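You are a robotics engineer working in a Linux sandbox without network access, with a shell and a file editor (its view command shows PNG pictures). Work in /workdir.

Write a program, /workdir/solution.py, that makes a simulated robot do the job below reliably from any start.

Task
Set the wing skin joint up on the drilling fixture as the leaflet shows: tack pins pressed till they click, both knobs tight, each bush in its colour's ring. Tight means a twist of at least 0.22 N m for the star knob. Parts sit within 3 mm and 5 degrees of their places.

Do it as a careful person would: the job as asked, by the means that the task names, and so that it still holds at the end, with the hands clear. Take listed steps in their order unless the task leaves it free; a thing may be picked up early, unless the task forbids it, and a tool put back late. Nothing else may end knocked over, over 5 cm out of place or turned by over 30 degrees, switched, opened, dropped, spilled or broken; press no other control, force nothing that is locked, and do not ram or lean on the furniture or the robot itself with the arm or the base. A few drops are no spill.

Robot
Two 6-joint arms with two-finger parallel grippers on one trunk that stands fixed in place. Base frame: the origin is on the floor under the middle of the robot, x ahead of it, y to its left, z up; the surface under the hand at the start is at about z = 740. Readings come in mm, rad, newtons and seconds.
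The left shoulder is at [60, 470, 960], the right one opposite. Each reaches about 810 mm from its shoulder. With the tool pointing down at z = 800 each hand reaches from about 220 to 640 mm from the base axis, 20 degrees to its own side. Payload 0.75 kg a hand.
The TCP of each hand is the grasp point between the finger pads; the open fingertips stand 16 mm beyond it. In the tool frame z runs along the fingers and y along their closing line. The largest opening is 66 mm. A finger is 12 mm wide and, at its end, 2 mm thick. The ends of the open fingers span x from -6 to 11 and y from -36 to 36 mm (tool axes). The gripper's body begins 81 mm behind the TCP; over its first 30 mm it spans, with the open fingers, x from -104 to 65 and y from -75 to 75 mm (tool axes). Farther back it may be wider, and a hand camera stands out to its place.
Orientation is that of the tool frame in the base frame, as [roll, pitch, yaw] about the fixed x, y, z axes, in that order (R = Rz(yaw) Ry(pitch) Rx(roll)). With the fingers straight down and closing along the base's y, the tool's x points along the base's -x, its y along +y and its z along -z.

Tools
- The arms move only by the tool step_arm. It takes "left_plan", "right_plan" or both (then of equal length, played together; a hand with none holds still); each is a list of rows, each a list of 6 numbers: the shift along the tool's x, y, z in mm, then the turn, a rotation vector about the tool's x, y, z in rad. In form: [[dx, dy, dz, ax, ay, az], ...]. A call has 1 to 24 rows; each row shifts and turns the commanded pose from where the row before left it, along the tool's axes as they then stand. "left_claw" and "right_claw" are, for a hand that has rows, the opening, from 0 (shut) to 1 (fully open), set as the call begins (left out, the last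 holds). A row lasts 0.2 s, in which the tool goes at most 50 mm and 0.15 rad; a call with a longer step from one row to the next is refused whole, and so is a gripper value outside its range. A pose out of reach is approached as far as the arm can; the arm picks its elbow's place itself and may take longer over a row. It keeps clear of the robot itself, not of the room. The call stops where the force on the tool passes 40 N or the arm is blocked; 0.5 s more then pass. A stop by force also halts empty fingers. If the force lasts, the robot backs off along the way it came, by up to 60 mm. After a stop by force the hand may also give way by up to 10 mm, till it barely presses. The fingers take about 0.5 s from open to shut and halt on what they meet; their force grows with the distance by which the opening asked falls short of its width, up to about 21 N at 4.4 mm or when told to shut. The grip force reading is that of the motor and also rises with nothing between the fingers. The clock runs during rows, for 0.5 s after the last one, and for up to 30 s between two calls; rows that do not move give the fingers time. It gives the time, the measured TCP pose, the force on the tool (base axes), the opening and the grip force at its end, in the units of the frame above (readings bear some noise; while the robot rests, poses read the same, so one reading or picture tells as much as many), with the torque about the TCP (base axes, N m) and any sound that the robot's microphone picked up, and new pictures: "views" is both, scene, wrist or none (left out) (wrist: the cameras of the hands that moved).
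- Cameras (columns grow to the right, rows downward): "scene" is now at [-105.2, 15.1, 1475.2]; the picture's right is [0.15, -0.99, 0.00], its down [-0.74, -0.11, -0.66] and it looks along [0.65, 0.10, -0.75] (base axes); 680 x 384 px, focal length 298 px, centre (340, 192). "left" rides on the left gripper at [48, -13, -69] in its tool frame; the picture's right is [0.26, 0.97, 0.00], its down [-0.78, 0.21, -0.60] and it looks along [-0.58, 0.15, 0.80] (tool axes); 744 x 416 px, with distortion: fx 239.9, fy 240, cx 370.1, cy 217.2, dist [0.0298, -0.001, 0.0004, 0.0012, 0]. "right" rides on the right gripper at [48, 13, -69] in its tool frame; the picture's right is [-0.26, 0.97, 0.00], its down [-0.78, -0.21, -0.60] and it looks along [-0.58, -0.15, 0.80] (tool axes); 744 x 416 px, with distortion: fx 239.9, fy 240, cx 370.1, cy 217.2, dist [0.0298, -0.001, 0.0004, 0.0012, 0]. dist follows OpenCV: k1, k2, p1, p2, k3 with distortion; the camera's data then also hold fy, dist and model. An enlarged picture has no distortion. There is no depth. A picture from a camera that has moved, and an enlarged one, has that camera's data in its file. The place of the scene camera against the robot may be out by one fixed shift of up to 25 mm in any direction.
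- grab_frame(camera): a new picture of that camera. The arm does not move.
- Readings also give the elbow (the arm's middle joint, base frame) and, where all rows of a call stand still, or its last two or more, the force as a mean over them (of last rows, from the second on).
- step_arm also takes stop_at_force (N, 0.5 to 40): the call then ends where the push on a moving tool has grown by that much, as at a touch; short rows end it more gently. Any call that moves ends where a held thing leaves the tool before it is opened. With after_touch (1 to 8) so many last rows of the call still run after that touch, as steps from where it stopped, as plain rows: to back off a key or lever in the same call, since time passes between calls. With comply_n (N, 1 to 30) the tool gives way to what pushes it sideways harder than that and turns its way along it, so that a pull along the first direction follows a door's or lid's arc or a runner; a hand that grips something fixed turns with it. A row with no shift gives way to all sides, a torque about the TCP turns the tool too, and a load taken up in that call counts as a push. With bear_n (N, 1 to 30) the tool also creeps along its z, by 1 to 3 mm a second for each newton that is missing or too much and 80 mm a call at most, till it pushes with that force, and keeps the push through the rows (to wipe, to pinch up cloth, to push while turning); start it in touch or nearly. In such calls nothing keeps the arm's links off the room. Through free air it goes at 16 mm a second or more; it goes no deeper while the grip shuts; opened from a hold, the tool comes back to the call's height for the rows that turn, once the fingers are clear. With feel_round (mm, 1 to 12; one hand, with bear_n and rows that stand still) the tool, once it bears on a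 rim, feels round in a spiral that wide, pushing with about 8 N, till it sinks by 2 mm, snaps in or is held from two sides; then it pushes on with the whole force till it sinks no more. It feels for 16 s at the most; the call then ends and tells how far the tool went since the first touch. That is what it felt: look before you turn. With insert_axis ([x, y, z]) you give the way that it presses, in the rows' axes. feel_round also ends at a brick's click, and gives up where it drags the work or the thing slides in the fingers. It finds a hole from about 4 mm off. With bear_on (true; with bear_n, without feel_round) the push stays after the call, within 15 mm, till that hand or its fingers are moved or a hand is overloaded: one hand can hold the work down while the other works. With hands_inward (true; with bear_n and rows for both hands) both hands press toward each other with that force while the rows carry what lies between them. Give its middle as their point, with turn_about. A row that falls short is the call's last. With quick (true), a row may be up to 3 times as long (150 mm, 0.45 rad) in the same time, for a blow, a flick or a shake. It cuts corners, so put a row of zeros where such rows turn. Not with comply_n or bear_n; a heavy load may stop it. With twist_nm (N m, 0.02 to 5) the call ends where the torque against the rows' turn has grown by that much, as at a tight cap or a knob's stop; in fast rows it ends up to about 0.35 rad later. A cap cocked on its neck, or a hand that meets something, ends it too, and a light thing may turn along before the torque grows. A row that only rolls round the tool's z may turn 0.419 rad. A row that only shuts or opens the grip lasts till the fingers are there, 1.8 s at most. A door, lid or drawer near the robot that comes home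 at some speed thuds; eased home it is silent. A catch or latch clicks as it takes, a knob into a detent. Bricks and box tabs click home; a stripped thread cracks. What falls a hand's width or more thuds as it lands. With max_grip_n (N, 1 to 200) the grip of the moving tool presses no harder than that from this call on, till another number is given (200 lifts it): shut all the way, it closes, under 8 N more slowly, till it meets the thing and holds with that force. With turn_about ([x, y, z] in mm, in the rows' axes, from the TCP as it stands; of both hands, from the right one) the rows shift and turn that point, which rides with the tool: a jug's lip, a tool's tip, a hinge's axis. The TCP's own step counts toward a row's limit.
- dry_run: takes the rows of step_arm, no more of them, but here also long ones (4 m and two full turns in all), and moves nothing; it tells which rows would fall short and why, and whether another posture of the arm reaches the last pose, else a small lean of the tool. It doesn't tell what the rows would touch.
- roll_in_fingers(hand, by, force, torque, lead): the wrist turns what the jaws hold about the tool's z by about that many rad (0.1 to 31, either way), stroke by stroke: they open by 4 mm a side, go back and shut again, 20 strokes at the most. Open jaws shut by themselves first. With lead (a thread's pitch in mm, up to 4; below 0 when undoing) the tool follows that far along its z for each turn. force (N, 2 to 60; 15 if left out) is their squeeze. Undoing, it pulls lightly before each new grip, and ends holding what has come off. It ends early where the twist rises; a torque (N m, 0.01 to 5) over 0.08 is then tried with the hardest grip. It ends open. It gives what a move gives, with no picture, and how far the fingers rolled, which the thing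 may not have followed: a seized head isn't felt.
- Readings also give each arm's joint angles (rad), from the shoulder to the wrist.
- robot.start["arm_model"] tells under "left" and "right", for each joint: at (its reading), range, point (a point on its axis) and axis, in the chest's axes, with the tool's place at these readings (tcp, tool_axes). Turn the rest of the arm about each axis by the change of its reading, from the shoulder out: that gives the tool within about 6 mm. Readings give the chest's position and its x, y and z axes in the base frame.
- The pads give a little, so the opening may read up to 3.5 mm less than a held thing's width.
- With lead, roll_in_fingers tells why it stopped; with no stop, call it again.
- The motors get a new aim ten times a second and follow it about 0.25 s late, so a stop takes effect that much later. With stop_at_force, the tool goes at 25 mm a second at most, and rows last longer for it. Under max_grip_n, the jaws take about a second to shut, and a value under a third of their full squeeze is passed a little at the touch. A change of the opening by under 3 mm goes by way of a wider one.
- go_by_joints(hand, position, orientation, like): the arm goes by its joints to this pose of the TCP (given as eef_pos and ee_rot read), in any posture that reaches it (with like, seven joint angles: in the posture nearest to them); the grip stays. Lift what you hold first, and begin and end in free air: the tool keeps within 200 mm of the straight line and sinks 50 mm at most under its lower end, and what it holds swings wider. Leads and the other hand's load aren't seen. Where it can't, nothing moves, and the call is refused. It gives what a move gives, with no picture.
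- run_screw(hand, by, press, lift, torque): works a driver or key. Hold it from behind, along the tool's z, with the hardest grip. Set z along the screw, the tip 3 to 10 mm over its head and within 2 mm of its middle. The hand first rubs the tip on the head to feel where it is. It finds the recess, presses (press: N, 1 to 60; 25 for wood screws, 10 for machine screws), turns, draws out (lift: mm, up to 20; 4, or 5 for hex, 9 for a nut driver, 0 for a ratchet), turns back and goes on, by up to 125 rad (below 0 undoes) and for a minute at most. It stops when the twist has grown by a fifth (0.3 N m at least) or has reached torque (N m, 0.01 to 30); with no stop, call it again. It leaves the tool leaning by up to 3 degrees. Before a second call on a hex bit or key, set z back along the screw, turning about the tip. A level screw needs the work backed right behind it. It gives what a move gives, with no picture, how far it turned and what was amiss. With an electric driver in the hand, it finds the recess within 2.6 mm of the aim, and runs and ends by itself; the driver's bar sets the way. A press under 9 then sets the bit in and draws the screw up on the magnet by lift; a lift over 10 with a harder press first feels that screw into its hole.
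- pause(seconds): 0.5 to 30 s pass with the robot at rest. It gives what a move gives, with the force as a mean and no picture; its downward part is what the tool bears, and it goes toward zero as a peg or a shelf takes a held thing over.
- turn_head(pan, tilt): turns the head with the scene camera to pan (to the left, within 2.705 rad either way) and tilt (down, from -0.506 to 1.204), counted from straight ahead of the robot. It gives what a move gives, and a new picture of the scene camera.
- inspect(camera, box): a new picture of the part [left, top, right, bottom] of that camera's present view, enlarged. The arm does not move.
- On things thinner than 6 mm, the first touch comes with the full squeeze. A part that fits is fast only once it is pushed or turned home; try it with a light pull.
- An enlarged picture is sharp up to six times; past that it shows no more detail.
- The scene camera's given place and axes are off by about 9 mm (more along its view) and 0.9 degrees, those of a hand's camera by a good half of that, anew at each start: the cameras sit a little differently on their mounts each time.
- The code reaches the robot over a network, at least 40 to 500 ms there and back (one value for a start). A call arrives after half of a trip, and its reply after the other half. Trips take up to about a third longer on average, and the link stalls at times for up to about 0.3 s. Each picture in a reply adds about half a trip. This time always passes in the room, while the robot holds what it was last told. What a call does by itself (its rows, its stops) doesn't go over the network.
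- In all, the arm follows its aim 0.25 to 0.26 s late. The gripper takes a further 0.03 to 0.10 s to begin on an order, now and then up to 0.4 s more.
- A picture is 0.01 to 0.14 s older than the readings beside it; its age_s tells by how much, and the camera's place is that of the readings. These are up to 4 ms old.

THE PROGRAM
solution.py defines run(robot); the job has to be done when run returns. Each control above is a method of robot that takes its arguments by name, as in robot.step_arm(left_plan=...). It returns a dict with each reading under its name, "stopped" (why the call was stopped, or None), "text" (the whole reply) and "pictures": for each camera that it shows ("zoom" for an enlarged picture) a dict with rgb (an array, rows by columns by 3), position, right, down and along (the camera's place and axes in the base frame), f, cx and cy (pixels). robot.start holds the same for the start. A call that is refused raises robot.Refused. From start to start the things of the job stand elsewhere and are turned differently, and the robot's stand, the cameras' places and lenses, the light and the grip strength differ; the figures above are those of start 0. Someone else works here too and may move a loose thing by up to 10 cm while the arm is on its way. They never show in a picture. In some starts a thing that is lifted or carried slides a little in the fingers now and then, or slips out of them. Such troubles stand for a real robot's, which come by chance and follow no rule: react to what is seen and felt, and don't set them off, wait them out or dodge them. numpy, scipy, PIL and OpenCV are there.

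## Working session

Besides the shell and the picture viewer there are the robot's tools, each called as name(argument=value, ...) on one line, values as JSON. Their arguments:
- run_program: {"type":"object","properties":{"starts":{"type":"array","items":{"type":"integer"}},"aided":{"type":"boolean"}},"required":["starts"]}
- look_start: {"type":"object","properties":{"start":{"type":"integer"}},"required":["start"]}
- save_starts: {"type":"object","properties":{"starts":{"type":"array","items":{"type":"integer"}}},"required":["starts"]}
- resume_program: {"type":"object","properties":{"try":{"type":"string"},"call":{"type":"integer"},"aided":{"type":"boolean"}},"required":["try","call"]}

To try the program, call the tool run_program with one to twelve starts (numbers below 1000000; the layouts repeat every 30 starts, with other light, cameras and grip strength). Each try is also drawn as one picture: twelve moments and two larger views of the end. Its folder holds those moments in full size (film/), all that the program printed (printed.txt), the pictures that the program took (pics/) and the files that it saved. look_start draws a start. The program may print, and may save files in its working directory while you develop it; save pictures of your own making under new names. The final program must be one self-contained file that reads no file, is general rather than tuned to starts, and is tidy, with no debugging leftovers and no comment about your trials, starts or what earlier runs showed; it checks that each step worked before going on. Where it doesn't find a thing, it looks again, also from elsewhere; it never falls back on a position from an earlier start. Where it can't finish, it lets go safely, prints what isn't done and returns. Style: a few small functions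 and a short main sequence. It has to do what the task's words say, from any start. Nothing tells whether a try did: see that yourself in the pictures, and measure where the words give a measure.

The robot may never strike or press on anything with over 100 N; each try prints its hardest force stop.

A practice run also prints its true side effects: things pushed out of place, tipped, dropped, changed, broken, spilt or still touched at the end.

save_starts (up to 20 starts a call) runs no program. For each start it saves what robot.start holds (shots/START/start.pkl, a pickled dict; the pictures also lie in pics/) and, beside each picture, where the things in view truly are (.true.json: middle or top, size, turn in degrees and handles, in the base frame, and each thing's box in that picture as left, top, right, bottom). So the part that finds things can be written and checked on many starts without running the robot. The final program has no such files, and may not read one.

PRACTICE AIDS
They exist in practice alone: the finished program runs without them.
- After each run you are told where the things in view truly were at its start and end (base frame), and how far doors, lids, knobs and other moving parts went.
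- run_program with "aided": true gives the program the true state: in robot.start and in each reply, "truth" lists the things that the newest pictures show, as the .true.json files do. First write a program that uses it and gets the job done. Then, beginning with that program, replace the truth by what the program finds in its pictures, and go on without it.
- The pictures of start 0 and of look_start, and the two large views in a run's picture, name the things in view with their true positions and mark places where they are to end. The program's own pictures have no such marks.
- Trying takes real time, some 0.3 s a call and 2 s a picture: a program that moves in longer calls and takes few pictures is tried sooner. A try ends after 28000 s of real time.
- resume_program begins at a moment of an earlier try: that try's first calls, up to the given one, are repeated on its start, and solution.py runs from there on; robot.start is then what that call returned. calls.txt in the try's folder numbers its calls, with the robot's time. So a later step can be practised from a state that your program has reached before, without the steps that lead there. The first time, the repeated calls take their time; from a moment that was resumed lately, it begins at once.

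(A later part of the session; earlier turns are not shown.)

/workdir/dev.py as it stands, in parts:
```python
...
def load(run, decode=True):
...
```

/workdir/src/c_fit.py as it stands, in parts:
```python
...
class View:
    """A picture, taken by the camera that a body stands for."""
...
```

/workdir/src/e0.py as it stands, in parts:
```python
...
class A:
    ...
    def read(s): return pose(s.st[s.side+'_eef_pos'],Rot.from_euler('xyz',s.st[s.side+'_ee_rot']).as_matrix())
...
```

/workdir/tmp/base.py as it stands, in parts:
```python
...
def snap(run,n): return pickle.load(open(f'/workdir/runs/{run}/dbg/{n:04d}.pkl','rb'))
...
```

```bash
cd /workdir && cat src/j_main.py src/z_dev.py build.py tmp/base.py tmp/t2.py
```

```text
# ---------------------------------------------------------------- the job

def far_first(seats):
    return sorted(seats, key=lambda seat: -norm(seat.frame[:2, 3] - (60, -470)))


def leaflet_order(cell):
    """The seats, in the order in which they are to be filled."""
    fixture = cell.fixture
    yield Seat('board', fixture, flat(0, 0, 12), 16)
    yield from far_first([Seat('skin', fixture, flat(0, y, 28, yaw), 11) for y, yaw in ((38, 0), (-38, np.pi))])
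    yield Seat('stringer', fixture, flat(0, 0, 32), 56)
    yield from far_first([Seat('pin', fixture, flat(100 * x, 21 * y, 18), 18) for x, y in CORNERS])
    yield from [Seat('spacer', fixture, flat(155 * x, 0, 36), 52) for x in SIDES]
    yield Seat('jig', fixture, flat(0, 0, 60), 28)
    yield from [Seat('knob', fixture, flat(155 * x, 0, 72 + THREAD), 9) for x in SIDES]
    yield from [Seat(colour, fixture, flat(x, y, 43), 29) for x, y, colour in RINGS]


def prop_up(cell, jig):
    """Lays a jig that is upside down on the near skin's rib, where it tips so that one edge can be pinched."""
    side = -np.sign(cell.fixture.frame[0, 1])
    level = flat(0, 43 * side, 63.5) @ rolled(np.pi)
    carry(cell, jig, Seat('jig', None, cell.fixture.frame @ level, 26))
    jig.frame = cell.fixture.frame @ rolled(.44 * side, (0, 48 * side, 51.5)) @ level


def stand_up(cell, part):
    """Stands a fallen part up again, or else lays it so that this can be done next."""
    stands = free_seats(cell, part)[:12]
    cost, stop = stop_over(cell, part, stands)
    if cost > 3 * EASY and part.kind in TUMBLES:
        stop = min((cost, stop), stop_over(cell, part, resting_places(cell, part), *stands[:1]), key=leading)[1]
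    if stop:
        carry(cell, part, stop)
    elif part.kind == 'jig' and part.frame[2, 2] < -.7:
        prop_up(cell, part)
    else:
        raise Trouble(f'the fallen {part.kind} cannot be grasped')


def dislodge(cell, part):
    """Takes a long part from where it has lodged, by any grasp, to a clear place."""
    part.lodged = True
    try:
        stand_up(cell, part)
    finally:
        part.lodged = False
    return True


def on_fixture(cell, part):
    return (np.abs(apply(inv(cell.fixture.frame), part.place)[:2]) < (185, 85)).all()


def choose(cell, seat):
    """The part for a seat: one that has gone astray, or else the handiest."""
    if not cell.loose_parts(seat.kind):
        look_from_above(cell, seat.kind)
    parts = cell.loose_parts(seat.kind)
    astray = [part for part in parts if not part.upright or on_fixture(cell, part)]
    if not parts:
        raise Trouble(f'no {seat.kind} is to be seen')
    return astray[0] if astray else min(parts, key=lambda part: plan(cell, part, seat)[0])


def set_aside(cell, part, away_from):
    """Moves a part away from some bodies and from the stop midway; tells whether there was a place for it."""
    clear = clear_of(away_from + [Body('jig', midway(cell))])
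    stop = stop_over(cell, part, [stop for stop in free_seats(cell, part) if clear(part.kind, stop.frame)])[1]
    if stop:
        carry(cell, part, stop)
    return bool(stop)


def movable(cell):
    return [thing for thing in cell.things if thing.kind in GRIPS and thing.kind != 'pin' and thing not in cell.placed]


def fetch_early(cell):
    """Brings forward the parts that the finished stack would keep the hands from."""
    stack = [Body(seat.kind, seat.frame) for seat in leaflet_order(cell)]
    for part in movable(cell):
        known, now = cell.things, taking(cell, part)
        cell.things = known + stack
        later, cell.things = taking(cell, part), known
        if part.kind not in LONG and later > now + EASY:
            set_aside(cell, part, [part])


def make_room(cell, part, seat):
    """Clears away one thing that blocks a seat, a part or the stop midway; tells whether there was any."""
    hemmed_in = taking(cell, part) > 2 * HARD
    if setting(cell, part, seat) == np.inf:
        wanted = [cell.fixture, Body(part.kind, seat.frame)]
    elif hemmed_in:
        wanted = [part, Body('jig', drawn(part, 100))] if part.kind == 'jig' else [part]
    else:
        wanted = [Body(part.kind, midway(cell))]
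    clear = clear_of(wanted)
    for thing in sorted(movable(cell), key=lambda thing: norm(thing.place - wanted[0].place)):
        if thing is not part and not clear(thing.kind, thing.frame) and set_aside(cell, thing, wanted):
            return True
    if hemmed_in and part.kind == 'jig' and part.place[2] < TABLE + 2:
        return draw_out(cell, part)
    return part.kind in LONG and taking(cell, part) == np.inf and dislodge(cell, part)


def best_stop(cell, part, seat):
    """What the best way to a seat costs beyond the least, and the stop on it if one grasp cannot do it well."""
    direct, least = plan(cell, part, seat)[0], min(setting(cell, part, seat), 4 * HARD)
    if direct <= least + EASY:
        return direct - least, None
    stops = free_seats(cell, part)
    if part.kind == 'pin' and cell.loose_parts('spacer'):
        stops = [stop for stop in stops if stop.support.kind == 'spacer']
        stops += [Seat('pin', Body('spacer', spot), flat(0, 0, 6), 18) for spot in free_spots(cell, Body('spacer'))]
    cost, stop = stop_over(cell, part, stops, seat, least)
    note(f'direct {direct:.1f} stop-over {cost:.1f} least {least:.1f}')  #dev
    return (cost - least, stop) if cost + 5 < direct else (direct - least, None)


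def fill(cell, seat):
    """Brings a part to a seat."""
    part = choose(cell, seat)
    if seated(part, seat):
        return part
    for _ in range(3):
        if not part.upright:
            stand_up(cell, part)
    for _ in range(6):
        cost, stop = best_stop(cell, part, seat)
        if cost < HARD or not make_room(cell, part, seat):
            break
    if stop and stop.support and stop.support not in cell.things:
        stop.support = fill(cell, Seat('spacer', None, stop.support.frame, 0))
    if stop:
        carry(cell, part, stop)
    carry(cell, part, seat)
    return part


def put_down(cell, arm, places):
    """Sets what a hand holds down at the first place that suits its grasp, unless it is stuck where it is."""
    part = arm.held
    if part and arm.grips(part) and arm.slide(70, 22) < 10:
        for stop in places(cell, part):
            if seat_site(cell, part, stop, 5).best(arm, inv(part.local), (6,))[0] < 3 * EASY:
                insert(cell, arm, stop)
                release(cell, arm, stop)
                return


def empty_hand(cell, arm):
    """Sets down what a hand still holds, and opens the hand."""
    part = arm.held
    for places in (free_seats, free_seats, resting_places):
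        with contextlib.suppress(Trouble):
            put_down(cell, arm, places)
    if arm.held:
        arm.held = None
        part.attach(None)
        if not arm.grips(part):
            cell.lose(part)
    if norm(arm.hand.place - arm.home[:3, 3]) > 60:
        arm.send([arm.poised(.4)] * 4, arm.width + 10)
        arm.slide(40, 30)


def clear_hands(cell):
    for arm in cell.arms * 2:
        with contextlib.suppress(Trouble):
            empty_hand(cell, arm)
            park(cell, arm)


def review(cell):
    """Finds anew where the loose parts are."""
    views = cell.bench_views()
    for thing in cell.things[1:]:
        if thing not in cell.placed:
            score = likeness(thing, views, cell.scene(), resting(thing, 1.5, 1))
            note(f'check {thing.kind} {score:.2f}')  #dev
            if score < (.75 if thing.kind in LONG else .45):
                cell.lose(thing)
                score, thing = max((score + .05, thing), search_for(cell, thing.kind, views, True), key=leading)
                note(f'recheck {thing.kind} {score:.2f} {thing.middle.round()}')  #dev
                cell.things += [thing] * bool(score > .35)
    find_missing(cell, views, WANTED, True)


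def persist(cell, step, *arguments):
    """Does a step; after a mishap it clears the hands, looks again and tries anew."""
    for _ in range(8):
        try:
            return step(cell, *arguments)
        except (Trouble, np.linalg.LinAlgError) as trouble:
            note(f'!! {trouble}')  #dev
            print(f'Mishap: {trouble}.')
            for arm in cell.arms:
                arm.shunned.append(arm.goal)
            clear_hands(cell)
            review(cell)
    raise Trouble('too many mishaps')


def prepare(cell):
    for arm in cell.arms:
        arm.anchor()
        calibrate_camera(cell, arm)
    survey(cell)
    for arm in cell.arms[::-1]:
        persist(cell, calibrate_arm, arm)
        park(cell, arm)


def run(robot):
    robot = dev_start(robot)  #dev
    cell, todo = Cell(robot), None
    try:
        prepare(cell)
        dev_go(cell, [])  #dev
        persist(cell, fetch_early)
        todo = list(leaflet_order(cell))
        todo = [seat for seat in todo if seat.kind in DEV['cfg'].get('only', seat.kind)]  #dev
        while todo:
            dev_go(cell, todo)  #dev
            seat = todo[0]
            cell.placed.append(persist(cell, fill, seat))
            if seat.kind == 'knob':
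                persist(cell, tighten, cell.placed[-1], seat)
            todo.pop(0)
        print('The joint is set up.')
    except Trouble as trouble:
        print(f'Not done: {", ".join(seat.kind for seat in todo) if todo else "the whole job"} ({trouble}).')
    clear_hands(cell)


# ---- development aids
import pickle as _pk, time as _tm, sys as _sys, types as _ty, os as _os, json as _js
np.set_printoptions(precision=3, suppress=True, linewidth=200)
_m = _sys.modules['sol'] = _ty.ModuleType('sol')
for _n, _c in list(globals().items()):
    if isinstance(_c, type) and _c.__module__ == Body.__module__ and _n != 'Body':
        setattr(_m, _n, _c)
_m.Body = Body
for _c in list(vars(_m).values()):
    if isinstance(_c, type): _c.__module__ = 'sol'
Cell.__getstate__ = lambda self: {k: v for k, v in self.__dict__.items() if k not in ('robot', 'reply')}
View.__getstate__ = lambda self: {k: v for k, v in self.__dict__.items() if k not in ('smooth', 'masks')}
def _set(self, d):
    self.__dict__.update(d); self.smooth = cv2.GaussianBlur(self.rgb.astype(np.float32), (0, 0), .8)
View.__setstate__ = _set
DEV = dict(n=0, t=0, t0=_tm.time(), on=False, cfg={})
class Logged:
    def __init__(self, robot):
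        self.r = robot; self.Refused = robot.Refused; self.start = self.last = robot.start; self.f = open('log.pkl', 'wb')
    def __getattr__(self, name):
        def call(**kw):
            DEV['n'] += 1
            if _tm.time() - DEV['t0'] > 60 * DEV['cfg'].get('minutes', 999): raise Trouble('dev time is up')
            rep = getattr(self.r, name)(**kw)
            DEV['t'] = rep.get('time_s', DEV['t'])
            _pk.dump((name, kw, {k: v for k, v in rep.items() if k != 'pictures'}, DEV['n']), self.f); self.f.flush()
            if rep.get('stopped'): note(f'   stopped: {rep["stopped"][:110]}')
            if name == 'go_by_joints': note(f'   anchor {np.round(np.subtract(rep[kw["hand"] + "_eef_pos"], self.last[kw["hand"] + "_eef_pos"]), 1)} F {self.last[kw["hand"] + "_ft_force"]} -> {rep[kw["hand"] + "_ft_force"]}')
            if 'left_eef_pos' in rep: self.last = rep
            extra = [l for l in rep['text'].split('\n') if not l.startswith(('left_', 'right_', 'time_s', 'chest', 'head pan', 'stopped', 'stops so far')) and 'joints allow' not in l]
            if extra and name not in ('inspect', 'turn_head'): note(f'   text: {" / ".join(extra)[:300]}')
            return rep
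        return call
def note(text):
    if DEV['on']: DEV['out'].write(f'{DEV["n"]:4d} {DEV["t"]:6.0f} {_tm.time() - DEV["t0"]:5.0f} {text}\n')
    else: print(text)
def dev_start(robot):
    DEV['out'] = open('out.txt', 'w', buffering=1); DEV['on'] = True; _os.makedirs('dbg', exist_ok=True)
    DEV['cfg'] = _js.load(open('/workdir/dev.json'))
    start = _os.getcwd().split('start')[-1]
    DEV['cfg'].update({k.split('@')[0]: v for k, v in DEV['cfg'].items() if k.endswith('@' + start)})
    return Logged(robot)
def overlay(fit, k=0, s=1):
    e = fit.edges[k]; im = cv2.resize(e.view.rgb, None, fx=s, fy=s, interpolation=cv2.INTER_CUBIC)
    for p, ok in zip(e.pixels, fit.found[sum(len(d.pixels) for d in fit.edges[:k]):]):
        cv2.circle(im, tuple(np.rint(((p + .5) * s - .5) * 8).astype(int)), 8, (0, 255, 0) if ok else (255, 0, 255), -1, cv2.LINE_AA, 3)
    return im
def show(fit):
    note('look ' + ' '.join(f'{str(b.kind)[:8]} {fit.support(b):.2f}/{fit.found[fit.owner == b].sum()}' for b in fit.bodies if (fit.owner == b).any()) + f' |x| {norm(fit.x):.1f}')
    if DEV['on']:
        ims = [cv2.resize(overlay(fit, k), (744, 417)) for k in range(len(fit.views))]
        cv2.imwrite(f'dbg/{DEV["n"]:04d}.jpg', np.hstack(ims)[..., ::-1], [1, 92])
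def snapshot(cell, *more):
    if DEV['on']: _pk.dump((cell, *more), open(f'dbg/{DEV["n"]:04d}.pkl', 'wb'))
def dev_go(cell, todo):
    _pk.dump(cell, open(f'state{DEV["n"]:04d}_{len(todo)}.pkl', 'wb'))
def dev_look(cell, arm, seat):
    part = arm.held
    fit = cell.look(arm, focus(part, part.frame), [part, cell.things[0]] + cell.placed, {part: in_hand(arm, 2, 5)}, from_head=True)
    g = min((gap(part.frame, seat.frame @ s) for s in spins(72)), key=lambda g: norm(g[3:]))
    note(f'   devlook miss {g[:3].round(1)} {(g[3:] * 1e3).round()} in hand {gap(fit.first[part], part.local).round(3)}'); fit.undo()

def report(arm, goal, tag):
    part = arm.held; h = LONG.get(part.kind, 0); pts = np.array([(-h, 0, 0), (h, 0, 0)])
    e = apply(inv(goal) @ part.frame, pts) - pts
    r = turn_of((inv(goal) @ part.frame)[:3, :3])
    note(f'@ {tag} s {e[0, 0]:.1f} l {e[:, 1].round(1)} z {e[:, 2].round(1)} roll {r[0]:.2f} {r[1]:.2f} F {(arm.force @ goal[:3, :3]).round(1)}')

_run, _insert, _persist = run, insert, persist
def insert(cell, arm, seat):
    drops = DEV.setdefault('drops', [d.split(':') for d in DEV['cfg'].get('drop', '').split(',')])
    drop = next((d for d in drops if d[0] == arm.held.kind), None)
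    if drop and seat.support is cell.things[0]:
        drops.remove(drop); over = int(drop[1]); part = arm.held; rnd = np.random.default_rng(DEV['n'] + DEV['cfg'].get('seed', 0))
        if part.kind in LONG:
            goal = shifted(seat.frame @ aim(cell, arm, seat), UP * (seat.entry + 15)) @ inv(part.local)
            frames = arm.route(goal); far = [norm((f @ part.local)[:2, 3] - seat.frame[:2, 3]) for f in frames]
            want = rnd.uniform(25, min(125, far[0] * .75))
            arm.travel(frames[int(np.argmin(np.abs(np.array(far) - want)))])
            arm.grip(66); arm.grip(0); arm.goal = arm.home
            raise Trouble(f'dev drop {part.kind} at {part.place.round()}')
        spot = seat.frame[:3, 3] + np.r_[rnd.uniform(-1, 1, 2) * 35, 0] if over else part.place * (1, 1, 0) + np.r_[rnd.uniform(-1, 1, 2) * 25, TABLE]
        hand = arm.hand.frame if not over else seat.frame @ aim(cell, arm, seat) @ inv(part.local)
        hand = hand @ pose(axes=turn((rnd.uniform(-.15, .15), rnd.uniform(-.25, .05), 0)))
        arm.travel(shifted(hand, spot + UP * (over + 60) - (hand @ part.local)[:3, 3]))
        arm.grip(66); arm.grip(0); arm.goal = arm.home
        raise Trouble(f'dev drop {part.kind} at {part.place.round()}')
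    _insert(cell, arm, seat)
def persist(cell, step, *arguments):
    if step is tighten and arguments[0] not in cell.things: return
    try:
        if step is fill and arguments[0].kind in LONG and arguments[0].kind in DEV['cfg'].get('drop', ''):
            before = len(DEV.get('drops', [0] * 99))
            try: return _persist(cell, step, *arguments)
            except Trouble:
                if before - len(DEV.get('drops', [0] * 99)) < 2: raise
        return _persist(cell, step, *arguments)
    except Trouble as trouble:
        if 'drop' not in DEV['cfg'] or step not in (fill, tighten) or arguments[-1].kind in LONG: raise
        note('!! GAVE UP'); print('gave up', arguments[-1].kind, trouble)
        return Body(arguments[-1].kind, arguments[-1].frame)
def run(robot):
    cfg = _js.load(open('/workdir/dev.json'))
    if 'snap' in cfg:
        robot = dev_start(robot); cell = _pk.load(open('/workdir/runs/' + cfg['snap'], 'rb'))[0]; cell.robot = robot
        DEV['n'] = int(cfg['snap'][-8:-4])
        for arm in cell.arms: note(f'replay off {np.subtract(robot.start[arm.name + "_eef_pos"], arm.reading[:3, 3]).round(1)}'); arm.read(robot.start)
        return exec(open('/workdir/' + cfg['script']).read(), {**globals(), 'cell': cell, 'robot': robot})
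    if 'state' not in cfg: return _run(robot)
    robot = dev_start(robot); cell = _pk.load(open('/workdir/runs/' + cfg['state'], 'rb')); cell.robot = robot
    DEV['n'] = cfg.get('call', int(cfg['state'].split('state')[1][:4]))
    todo = list(leaflet_order(cell))[-int(cfg['state'].split('_')[-1][:-4]):][:cfg.get('count', 99)]
    try:
        if 'call' in cfg:
            for arm in cell.arms: arm.read(robot.start); arm.anchor()
            clear_hands(cell); review(cell)
        for seat in todo:
            dev_go(cell, todo[todo.index(seat):])
            cell.placed.append(persist(cell, fill, seat))
            if seat.kind == 'knob' and not cfg.get('loose'): persist(cell, tighten, cell.placed[-1], seat)
    except Trouble as trouble: print('Not done', trouble)
    clear_hands(cell)
import sys,json,re
parts='a_base b_solid b_parts c_fit d_kin f_survey e_arm g_cell h_plan i_skills j_main'.split()
src='\n\n\n'.join(open(f'/workdir/src/{p}.py').read().strip('\n') for p in parts)+'\n'
if sys.argv[1:]==['final']:
    src=''.join(l for l in src.splitlines(True) if not l.rstrip().endswith('#dev'))
else:
    src+=open('/workdir/src/z_dev.py').read()
    json.dump(dict((a.split('=')[0],int(a.split('=')[1]) if a.split('=')[1].isdigit() else a.split('=')[1]) for a in sys.argv[1:]),open('/workdir/dev.json','w'))
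open('/workdir/solution.py','w').write(src)
import sys,time,pickle,glob; sys.path.insert(0,'/workdir')
exec(open('/workdir/solution.py').read())
def snap(run,n): return pickle.load(open(f'/workdir/runs/{run}/dbg/{n:04d}.pkl','rb'))
def crop(view,pt,marks,half=40,s=6,cols=None):
    c=np.rint(view.project(np.array(pt,float))).astype(int); im=np.pad(view.rgb,((200,200),(200,200),(0,0)))
    im=im[c[1]-half+200:c[1]+half+200,c[0]-half+200:c[0]+half+200]
    im=cv2.resize(im,None,fx=s,fy=s,interpolation=cv2.INTER_CUBIC)
    for p in view.project(np.array(marks,float)):
        cv2.circle(im,tuple(np.rint((p-c+half+.5)*s-.5).astype(int)),1,(255,0,255),-1)
    return im
def save(ims,f='/workdir/tmp/a.png',cols=4):
    h=max(i.shape[0] for i in ims); w=max(i.shape[1] for i in ims); ims=[np.pad(i,((0,h-i.shape[0]),(0,w-i.shape[1]),(0,0))) for i in ims]
    cols=min(cols,len(ims))
    while len(ims)%cols: ims.append(ims[0]*0)
    cv2.imwrite(f,np.vstack([np.hstack(ims[i:i+cols]) for i in range(0,len(ims),cols)])[...,::-1])
exec(open('/workdir/tmp/base.py').read())
show=lambda f:0
for run,n in [a.split(':') for a in sys.argv[1:]]:
    cell,views,bodies,free=snap(run if '_' in run else '036_start'+run,int(n)); part=bodies[0]; arm=next(a for a in cell.arms if a.hand in free)
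    cell.look=lambda arm,points,bodies,free=(),from_head=False: Fit(views,bodies,cell.scene(),{arm.hand:arm.prior(),**dict(free)})
    cell.view=lambda *a: views[0]
    out=[]; note=lambda t: out.append(t) if 'maybe' not in t else 0
    arm.learn=lambda fit: out.append(f'OK {fit.support(part):.2f}')
    t=time.time(); m=part.middle
    try: examine(cell,arm,part)
    except Trouble as e: out.append(f'!! {e}')
    print(run,n,part.kind,m.round(),'->',part.middle.round(),part.frame[:3,2].round(2),*out,f'{time.time()-t:.0f}s')
```

```bash
cd /workdir && python build.py && sed -i 's/    cell.look=lambda/    cell.last_seen={}\n    cell.look=lambda/' tmp/t2.py && sed -i "s/if 'maybe' not in t else 0/if 'maybe' not in t and 'askew' not in t else 0/" tmp/t2.py && export OMP_NUM_THREADS=1 && (timeout 550 python tmp/t2.py 044_start45:505 044_start45:523 044_start45:563 044_start36:526 > tmp/o1.txt 2>&1 & timeout 550 python tmp/t2.py 044_start44:209 044_start44:95 044_start44:296 > tmp/o2.txt 2>&1; wait); cat tmp/o1.txt tmp/o2.txt
```

```text
Traceback (most recent call last):
  File "/workdir/tmp/t2.py", line 4, in <module>
    cell,views,bodies,free=snap(run if '_' in run else '036_start'+run,int(n)); part=bodies[0]; arm=next(a for a in cell.arms if a.hand in free)
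                           ~~~~^^^^^^^^^^^^^^^^^^^^^^^^^^^^^^^^^^^^^^^^^^^^^^^
  File "<string>", line 3, in snap
FileNotFoundError: [Errno 2] No such file or directory: '/workdir/runs/044_start45/dbg/0505.pkl'
Traceback (most recent call last):
  File "/workdir/tmp/t2.py", line 4, in <module>
    cell,views,bodies,free=snap(run if '_' in run else '036_start'+run,int(n)); part=bodies[0]; arm=next(a for a in cell.arms if a.hand in free)
                           ~~~~^^^^^^^^^^^^^^^^^^^^^^^^^^^^^^^^^^^^^^^^^^^^^^^
  File "<string>", line 3, in snap
FileNotFoundError: [Errno 2] No such file or directory: '/workdir/runs/044_start44/dbg/0209.pkl'
```

```bash
cd /workdir && ls runs/044_start45 runs/044_start44 runs/042_start36; ls runs/044_start45/dbg | head -100; df -h /workdir; du -sh runs; ls tmp | wc -l; ls -la old/v8 old/v9
```

```text
runs/042_start36:
calls.txt
dbg
film.png
log.pkl
out.txt
printed.txt
solution.py
state0047_0.pkl
state0047_19.pkl
state0120_18.pkl
state0170_17.pkl
state0207_16.pkl
state0267_15.pkl
state0296_14.pkl
state0324_13.pkl
state0351_12.pkl
state0378_11.pkl
state0404_10.pkl
state0453_9.pkl

runs/044_start44:
calls.txt
dbg
film.png
log.pkl
out.txt
printed.txt
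solution.py
state0048_0.pkl
state0048_4.pkl
state0115_3.pkl

runs/044_start45:
calls.txt
dbg
film.png
log.pkl
out.txt
printed.txt
solution.py
state0047_0.pkl
state0047_11.pkl
state0075_10.pkl
state0100_9.pkl
state0125_8.pkl
state0163_7.pkl
state0254_6.pkl
state0310_5.pkl
state0340_4.pkl
state0368_3.pkl
state0402_2.pkl
state0454_1.pkl
0005.jpg
0007.jpg
0012.jpg
0014.jpg
0021.jpg
0021.pkl
0024.jpg
0024.pkl
0027.jpg
0027.pkl
0030.jpg
0030.pkl
0036.jpg
0036.pkl
0039.jpg
0039.pkl
0042.jpg
0042.pkl
0045.jpg
0045.pkl
0052.jpg
0052.pkl
0063.jpg
0063.pkl
0070.jpg
0070.pkl
0075.jpg
0075.pkl
0079.jpg
0079.pkl
0089.jpg
0089.pkl
0095.jpg
0095.pkl
0100.jpg
0100.pkl
0104.jpg
0104.pkl
0114.jpg
0114.pkl
0120.jpg
0120.pkl
0125.jpg
0125.pkl
0129.jpg
0129.pkl
0139.jpg
0139.pkl
0148.jpg
0148.pkl
0157.jpg
0157.pkl
0163.jpg
0163.pkl
0168.jpg
0168.pkl
0180.jpg
0180.pkl
0191.jpg
0198.jpg
0198.pkl
0201.jpg
0201.pkl
0212.jpg
0220.jpg
0225.jpg
0230.jpg
0230.pkl
0241.jpg
0247.jpg
0254.jpg
0259.jpg
0259.pkl
0270.jpg
0276.jpg
0281.jpg
0286.jpg
0286.pkl
0297.jpg
0303.jpg
0310.jpg
0315.jpg
0315.pkl
0326.jpg
0332.jpg
0340.jpg
0343.jpg
0343.pkl
0354.jpg
0360.jpg
0368.jpg
0371.jpg
0371.pkl
0381.jpg
0391.jpg
0402.jpg
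0405.jpg
0405.pkl
0416.jpg
0424.jpg
Filesystem      Size  Used Avail Use% Mounted on
/dev/vda        252G   18G   64G  23% /
17G	runs
105
old/v8:
total 108
drwxr-xr-x  4 agent agent  4096 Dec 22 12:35 .
drwxr-xr-x 11 agent agent  4096 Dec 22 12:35 ..
-rw-r--r--  1 agent agent 90960 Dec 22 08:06 final_candidate.py
drwxr-xr-x  2 agent agent  4096 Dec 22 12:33 src
drwxr-xr-x  2 agent agent  4096 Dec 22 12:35 src_pre_tidy

old/v9:
total 12
drwxr-xr-x  3 agent agent 4096 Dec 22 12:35 .
drwxr-xr-x 11 agent agent 4096 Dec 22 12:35 ..
drwxr-xr-x  2 agent agent 4096 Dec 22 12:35 src_before_askew
```

```bash
cd /workdir && for r in 044_start45 044_start44 044_start36 044_start43 043_start36 042_start36; do echo $r; ls -l runs/$r/dbg/*.pkl | awk '{print substr($9,length($9)-7,4) ":" int($5/1000)}' | tail -25 | tr '\n' ' '; echo;  ls runs/$r/dbg/*.jpg | tail -25 | xargs -n1 basename | tr '\n' ' '; echo; done; ls -l runs/044_start45/
```

```text
044_start45
0100:4373 0104:4373 0114:4373 0120:4373 0125:4373 0129:4373 0139:4373 0148:4373 0157:4373 0163:4373 0168:3589 0180:3589 0198:3590 0201:3590 0230:3590 0259:3590 0286:3590 0315:3590 0343:3590 0371:3590 0405:3590 0424:3590 0429:3590 0476:3590 0546:3590 
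0343.jpg 0354.jpg 0360.jpg 0368.jpg 0371.jpg 0381.jpg 0391.jpg 0402.jpg 0405.jpg 0416.jpg 0424.jpg 0429.jpg 0439.jpg 0449.jpg 0454.jpg 0460.jpg 0469.jpg 0476.jpg 0482.jpg 0505.jpg 0523.jpg 0535.jpg 0546.jpg 0550.jpg 0563.jpg 
044_start44
0021:3589 0024:3589 0027:3589 0030:3589 0036:3589 0039:3589 0042:3589 0045:3589 0052:4373 0074:4373 0110:4373 0119:4373 0137:3589 0141:4373 0164:4373 0180:3589 0185:4373 0266:3590 
0119.jpg 0129.jpg 0137.jpg 0141.jpg 0164.jpg 0173.jpg 0180.jpg 0185.jpg 0209.jpg 0228.jpg 0248.jpg 0260.jpg 0266.jpg 0272.jpg 0296.jpg 0309.jpg 0323.jpg 0337.jpg 0350.jpg 0364.jpg 0378.jpg 0391.jpg 0405.jpg 0418.jpg 0432.jpg 
044_start36
0073:4373 0083:4373 0089:3589 0095:4373 0104:4373 0110:4373 0115:4373 0121:4373 0131:4373 0139:3589 0145:4373 0155:4373 0163:4373 0168:4373 0174:4373 0237:3590 0304:3590 0332:3590 0360:3590 0388:3590 0425:3590 0451:3590 0468:3590 0473:3590 0543:3590 
0349.jpg 0357.jpg 0360.jpg 0371.jpg 0377.jpg 0385.jpg 0388.jpg 0399.jpg 0406.jpg 0410.jpg 0422.jpg 0425.jpg 0435.jpg 0448.jpg 0451.jpg 0461.jpg 0468.jpg 0473.jpg 0483.jpg 0496.jpg 0502.jpg 0526.jpg 0536.jpg 0543.jpg 0547.jpg 
044_start43
0021:3589 0024:3589 0027:3589 0030:3589 0036:3589 0039:3589 0042:3589 0045:3589 0051:4373 0074:4373 
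0005.jpg 0007.jpg 0012.jpg 0014.jpg 0021.jpg 0024.jpg 0027.jpg 0030.jpg 0036.jpg 0039.jpg 0042.jpg 0045.jpg 0051.jpg 0074.jpg 
043_start36
0505:3590 
0627.jpg 0632.jpg 0643.jpg 0647.jpg 0670.jpg 0680.jpg 0687.jpg 0694.jpg 0698.jpg 0702.jpg 0706.jpg 0710.jpg 0729.jpg 0740.jpg 0753.jpg 0760.jpg 0763.jpg 0767.jpg 0770.jpg 0774.jpg 0794.jpg 0815.jpg 0838.jpg 0859.jpg 0879.jpg 
042_start36
0495:3589 0509:3589 0512:3589 0517:3589 0520:3589 0534:3589 0537:3589 0542:3589 0545:3589 0559:3589 0562:3589 0567:3589 0570:3589 0584:3589 0587:3589 0592:3589 0595:3589 0609:3589 0612:3589 0617:3589 0620:3589 0634:3589 0637:3589 0642:3589 0645:3589 
0495.jpg 0509.jpg 0512.jpg 0517.jpg 0520.jpg 0534.jpg 0537.jpg 0542.jpg 0545.jpg 0559.jpg 0562.jpg 0567.jpg 0570.jpg 0584.jpg 0587.jpg 0592.jpg 0595.jpg 0609.jpg 0612.jpg 0617.jpg 0620.jpg 0634.jpg 0637.jpg 0642.jpg 0645.jpg 
total 33884
-rw-r--r-- 1 agent agent   12835 Jan  1  1970 calls.txt
drwxr-xr-x 2 agent agent    4096 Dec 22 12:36 dbg
-rw-r--r-- 1 agent agent 1438363 Jan  1  1970 film.png
-rw-r--r-- 1 agent agent 1133061 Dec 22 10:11 log.pkl
-rw-r--r-- 1 agent agent   41964 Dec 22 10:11 out.txt
-rw-r--r-- 1 agent agent     735 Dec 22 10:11 printed.txt
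-rw-r--r-- 1 agent agent  106837 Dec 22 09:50 solution.py
-rw-r--r-- 1 agent agent 2658150 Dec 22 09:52 state0047_0.pkl
-rw-r--r-- 1 agent agent 2658150 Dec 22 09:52 state0047_11.pkl
-rw-r--r-- 1 agent agent 2658308 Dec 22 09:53 state0075_10.pkl
-rw-r--r-- 1 agent agent 2658311 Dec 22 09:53 state0100_9.pkl
-rw-r--r-- 1 agent agent 2658313 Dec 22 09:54 state0125_8.pkl
-rw-r--r-- 1 agent agent 2658315 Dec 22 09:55 state0163_7.pkl
-rw-r--r-- 1 agent agent 2658488 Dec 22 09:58 state0254_6.pkl
-rw-r--r-- 1 agent agent 2658490 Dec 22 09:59 state0310_5.pkl
-rw-r--r-- 1 agent agent 2658492 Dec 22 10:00 state0340_4.pkl
-rw-r--r-- 1 agent agent 2658494 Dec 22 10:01 state0368_3.pkl
-rw-r--r-- 1 agent agent 2658492 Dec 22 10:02 state0402_2.pkl
-rw-r--r-- 1 agent agent 2658494 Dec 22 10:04 state0454_1.pkl
```

```bash
cd /workdir && cat > tmp/rc.py <<'EOF'
exec(open('/workdir/tmp/base.py').read())
import os
def logs(run):
    f=open(f'/workdir/runs/{run}/log.pkl','rb'); out={}
    while True:
        try: name,kw,rep,n=pickle.load(f); out[n]=(name,kw,rep)
        except EOFError: return out
def rebuild(run,n):
    have=[int(os.path.basename(p)[:4]) for p in glob.glob(f'/workdir/runs/{run}/dbg/*.pkl')]
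    base=max(h for h in have if h<=n)
    cell=snap(run,base)[0]; cell.last_seen={}
    L=logs(run)
    last=max(k for k in L if k<n and 'left_eef_pos' in L[k][2])
    for arm in cell.arms: arm.read(L[last][2])
    im=cv2.imread(f'/workdir/runs/{run}/dbg/{n:04d}.jpg')[...,::-1]
    views=[]; count=im.shape[1]//744
    for i in range(count):
        name,kw,rep=L[n-count+1+i]; assert name=='inspect'
        arm=next((a for a in cell.arms if a.name==kw['camera']),None)
        lens=arm.lens if arm else cell.lens
        l,t,r,b=kw['box']; rgb=np.ascontiguousarray(im[:,744*i:744*(i+1)])
        x=rgb.astype(int); dots=((x[...,1]-np.maximum(x[...,0],x[...,2])>45)|(np.minimum(x[...,0],x[...,2])-x[...,1]>35)).astype(np.uint8)
        rgb=cv2.inpaint(rgb,cv2.dilate(dots,np.ones((3,3))),2,cv2.INPAINT_TELEA)
        s=744/(r-l)
        views.append(View(dict(rgb=rgb,f=lens['f']*s,cx=(lens['cx']-l)*s,cy=(lens['cy']-t)*417/(b-t)),arm.camera if arm else cell.eye))
    return cell,views,next(a for a in cell.arms if a.camera is views[0].camera)
EOF
cat > tmp/x.py <<'EOF'
exec(open('/workdir/tmp/rc.py').read())
for run,n in (('044_start45',163),('044_start45',546)):
    cell,views,arm=rebuild(run,n)
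    for a,b in zip(views,snap(run,n)[1]): print(a.f,a.centre,a.size,b.f,b.centre,b.size)
EOF
OMP_NUM_THREADS=1 python tmp/x.py; grep -v "settle\|anchor\|text:" runs/044_start45/out.txt | tail -75 | cut -c1-170
```

```text
266.3964179104477 [328.304 241.672] [744 417] 272.7 [334.3 240.6] [744 417]
1829.0548672566372 [427.465 240.578] [744 417] 1666.9 [390.5 221.5] [680 384]
266.3964179104477 [328.304 241.672] [744 417] 272.7 [334.3 240.6] [744 417]
 599   1372  1223 check white 0.74
 599   1372  1224 check white 0.64
 599   1372  1224 check jig 0.97
 599   1372  1224 !! the fallen jig cannot be grasped
 602   1372  1228 check block 0.78
 602   1372  1229 check leaflet 0.80
 602   1372  1229 check knob 0.57
 602   1372  1229 check knob 0.76
 602   1372  1229 check blue 0.71
 602   1372  1229 check blue 0.62
 602   1372  1229 check yellow 0.77
 602   1372  1230 check yellow 0.62
 602   1372  1230 check white 0.73
 602   1372  1230 check white 0.65
 602   1372  1230 check jig 0.97
 602   1372  1230 !! the fallen jig cannot be grasped
 605   1372  1235 check block 0.78
 605   1372  1235 check leaflet 0.80
 605   1372  1235 check knob 0.57
 605   1372  1235 check knob 0.76
 605   1372  1236 check blue 0.71
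 605   1372  1236 check blue 0.62
 605   1372  1236 check yellow 0.75
 605   1372  1236 check yellow 0.62
 605   1372  1237 check white 0.73
 605   1372  1237 check white 0.65
 605   1372  1237 check jig 0.97
 605   1372  1237 !! the fallen jig cannot be grasped
 608   1372  1242 check block 0.78
 608   1372  1242 check leaflet 0.80
 608   1372  1242 check knob 0.53
 608   1372  1242 check knob 0.76
 608   1372  1242 check blue 0.71
 608   1372  1242 check blue 0.62
 608   1372  1243 check yellow 0.76
 608   1372  1243 check yellow 0.62
 608   1372  1243 check white 0.73
 608   1372  1243 check white 0.65
 608   1372  1243 check jig 0.97
 608   1372  1243 !! the fallen jig cannot be grasped
 611   1372  1248 check block 0.78
 611   1372  1248 check leaflet 0.80
 611   1372  1248 check knob 0.57
 611   1372  1248 check knob 0.76
 611   1372  1249 check blue 0.71
 611   1372  1249 check blue 0.61
 611   1372  1249 check yellow 0.76
 611   1372  1249 check yellow 0.61
 611   1372  1249 check white 0.73
 611   1372  1250 check white 0.65
 611   1372  1250 check jig 0.97
 611   1372  1250 !! the fallen jig cannot be grasped
 614   1372  1255 check block 0.78
 614   1372  1255 check leaflet 0.80
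 614   1372  1255 check knob 0.57
 614   1372  1256 check knob 0.76
 614   1372  1256 check blue 0.71
 614   1372  1256 check blue 0.62
 614   1372  1256 check yellow 0.76
 614   1372  1256 check yellow 0.61
 614   1372  1257 check white 0.73
 614   1372  1257 check white 0.66
 614   1372  1257 check jig 0.97
 614   1372  1258 !! the fallen jig cannot be grasped
 617   1372  1262 check block 0.78
 617   1372  1263 check leaflet 0.80
 617   1372  1263 check knob 0.57
 617   1372  1263 check knob 0.76
 617   1372  1263 check blue 0.71
 617   1372  1263 check blue 0.62
 617   1372  1263 check yellow 0.76
 617   1372  1263 check yellow 0.62
 617   1372  1264 check white 0.73
 617   1372  1264 check white 0.65
 617   1372  1264 check jig 0.97
```

```bash
cd /workdir && cat > tmp/x.py <<'EOF'
exec(open('/workdir/tmp/rc.py').read())
run='044_start45'; L=logs(run)
for n in (100,163,198,286,343,476,546):
    cell,views=snap(run,n)[:2]
    for i,b in enumerate(views):
        kw=L[n-len(views)+1+i][1]; arm=next((a for a in cell.arms if a.name==kw['camera']),None); lens=arm.lens if arm else cell.lens
        l,t,r,bt=kw['box']
        ext=np.r_[(0-b.centre-.5)/b.f,(b.size-b.centre-.5)/b.f]
        K=np.array([[lens['f'],0,lens['cx']],[0,lens.get('fy',lens['f']),lens['cy']],[0,0,1]])
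        u=cv2.undistortPoints(np.array([[l,t],[r,bt],[l,(t+bt)/2],[(l+r)/2,t],[r,(t+bt)/2],[(l+r)/2,bt],[l,bt],[r,t]],float)[:,None],K,np.array(lens.get('dist',np.zeros(5)),float))[:,0]
        print(kw,ext.round(4),u[:2].ravel().round(4),np.r_[u[2,0],u[3,1],u[4,0],u[5,1]].round(4),u[6:].ravel().round(4))
EOF
OMP_NUM_THREADS=1 python tmp/x.py
```

```text
{'camera': 'left', 'box': [71, 0, 740, 374]} [-1.24  -0.884  1.488  0.645] [-1.183 -0.858  1.437  0.609] [-1.202 -0.885  1.45   0.644] [-1.192  0.623  1.429 -0.841]
{'camera': 'scene', 'box': [275, 147, 388, 211]} [-0.235 -0.162  0.173  0.068] [-0.234 -0.162  0.173  0.068] [-0.234 -0.162  0.173  0.068] [-0.234  0.068  0.173 -0.162]
{'camera': 'left', 'box': [74, 0, 744, 374]} [-1.228 -0.884  1.501  0.645] [-1.172 -0.859  1.452  0.609] [-1.191 -0.885  1.464  0.644] [-1.18   0.623  1.443 -0.841]
{'camera': 'scene', 'box': [275, 155, 388, 219]} [-0.235 -0.133  0.173  0.097] [-0.234 -0.133  0.173  0.097] [-0.234 -0.133  0.173  0.097] [-0.234  0.097  0.173 -0.133]
{'camera': 'right', 'box': [191, 34, 521, 218]} [-0.737 -0.754  0.621  0.007] [-0.727 -0.743  0.621  0.003] [-0.734 -0.752  0.618  0.003] [-0.737  0.003  0.611 -0.743]
{'camera': 'left', 'box': [266, 57, 489, 182]} [-0.432 -0.661  0.491 -0.144] [-0.428 -0.657  0.491 -0.145] [-0.43  -0.659  0.489 -0.147] [-0.432 -0.146  0.485 -0.655]
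{'camera': 'right', 'box': [229, 34, 490, 179]} [-0.583 -0.757  0.495 -0.152] [-0.576 -0.746  0.495 -0.158] [-0.581 -0.752  0.492 -0.159] [-0.583 -0.158  0.487 -0.746]
{'camera': 'right', 'box': [0, 0, 669, 374]} [-1.501 -0.885  1.23   0.646] [-1.443 -0.846  1.181  0.62 ] [-1.463 -0.886  1.192  0.645] [-1.452  0.613  1.173 -0.854]
{'camera': 'left', 'box': [74, 0, 744, 374]} [-1.228 -0.884  1.501  0.645] [-1.172 -0.859  1.452  0.609] [-1.191 -0.885  1.464  0.644] [-1.18   0.623  1.443 -0.841]
```

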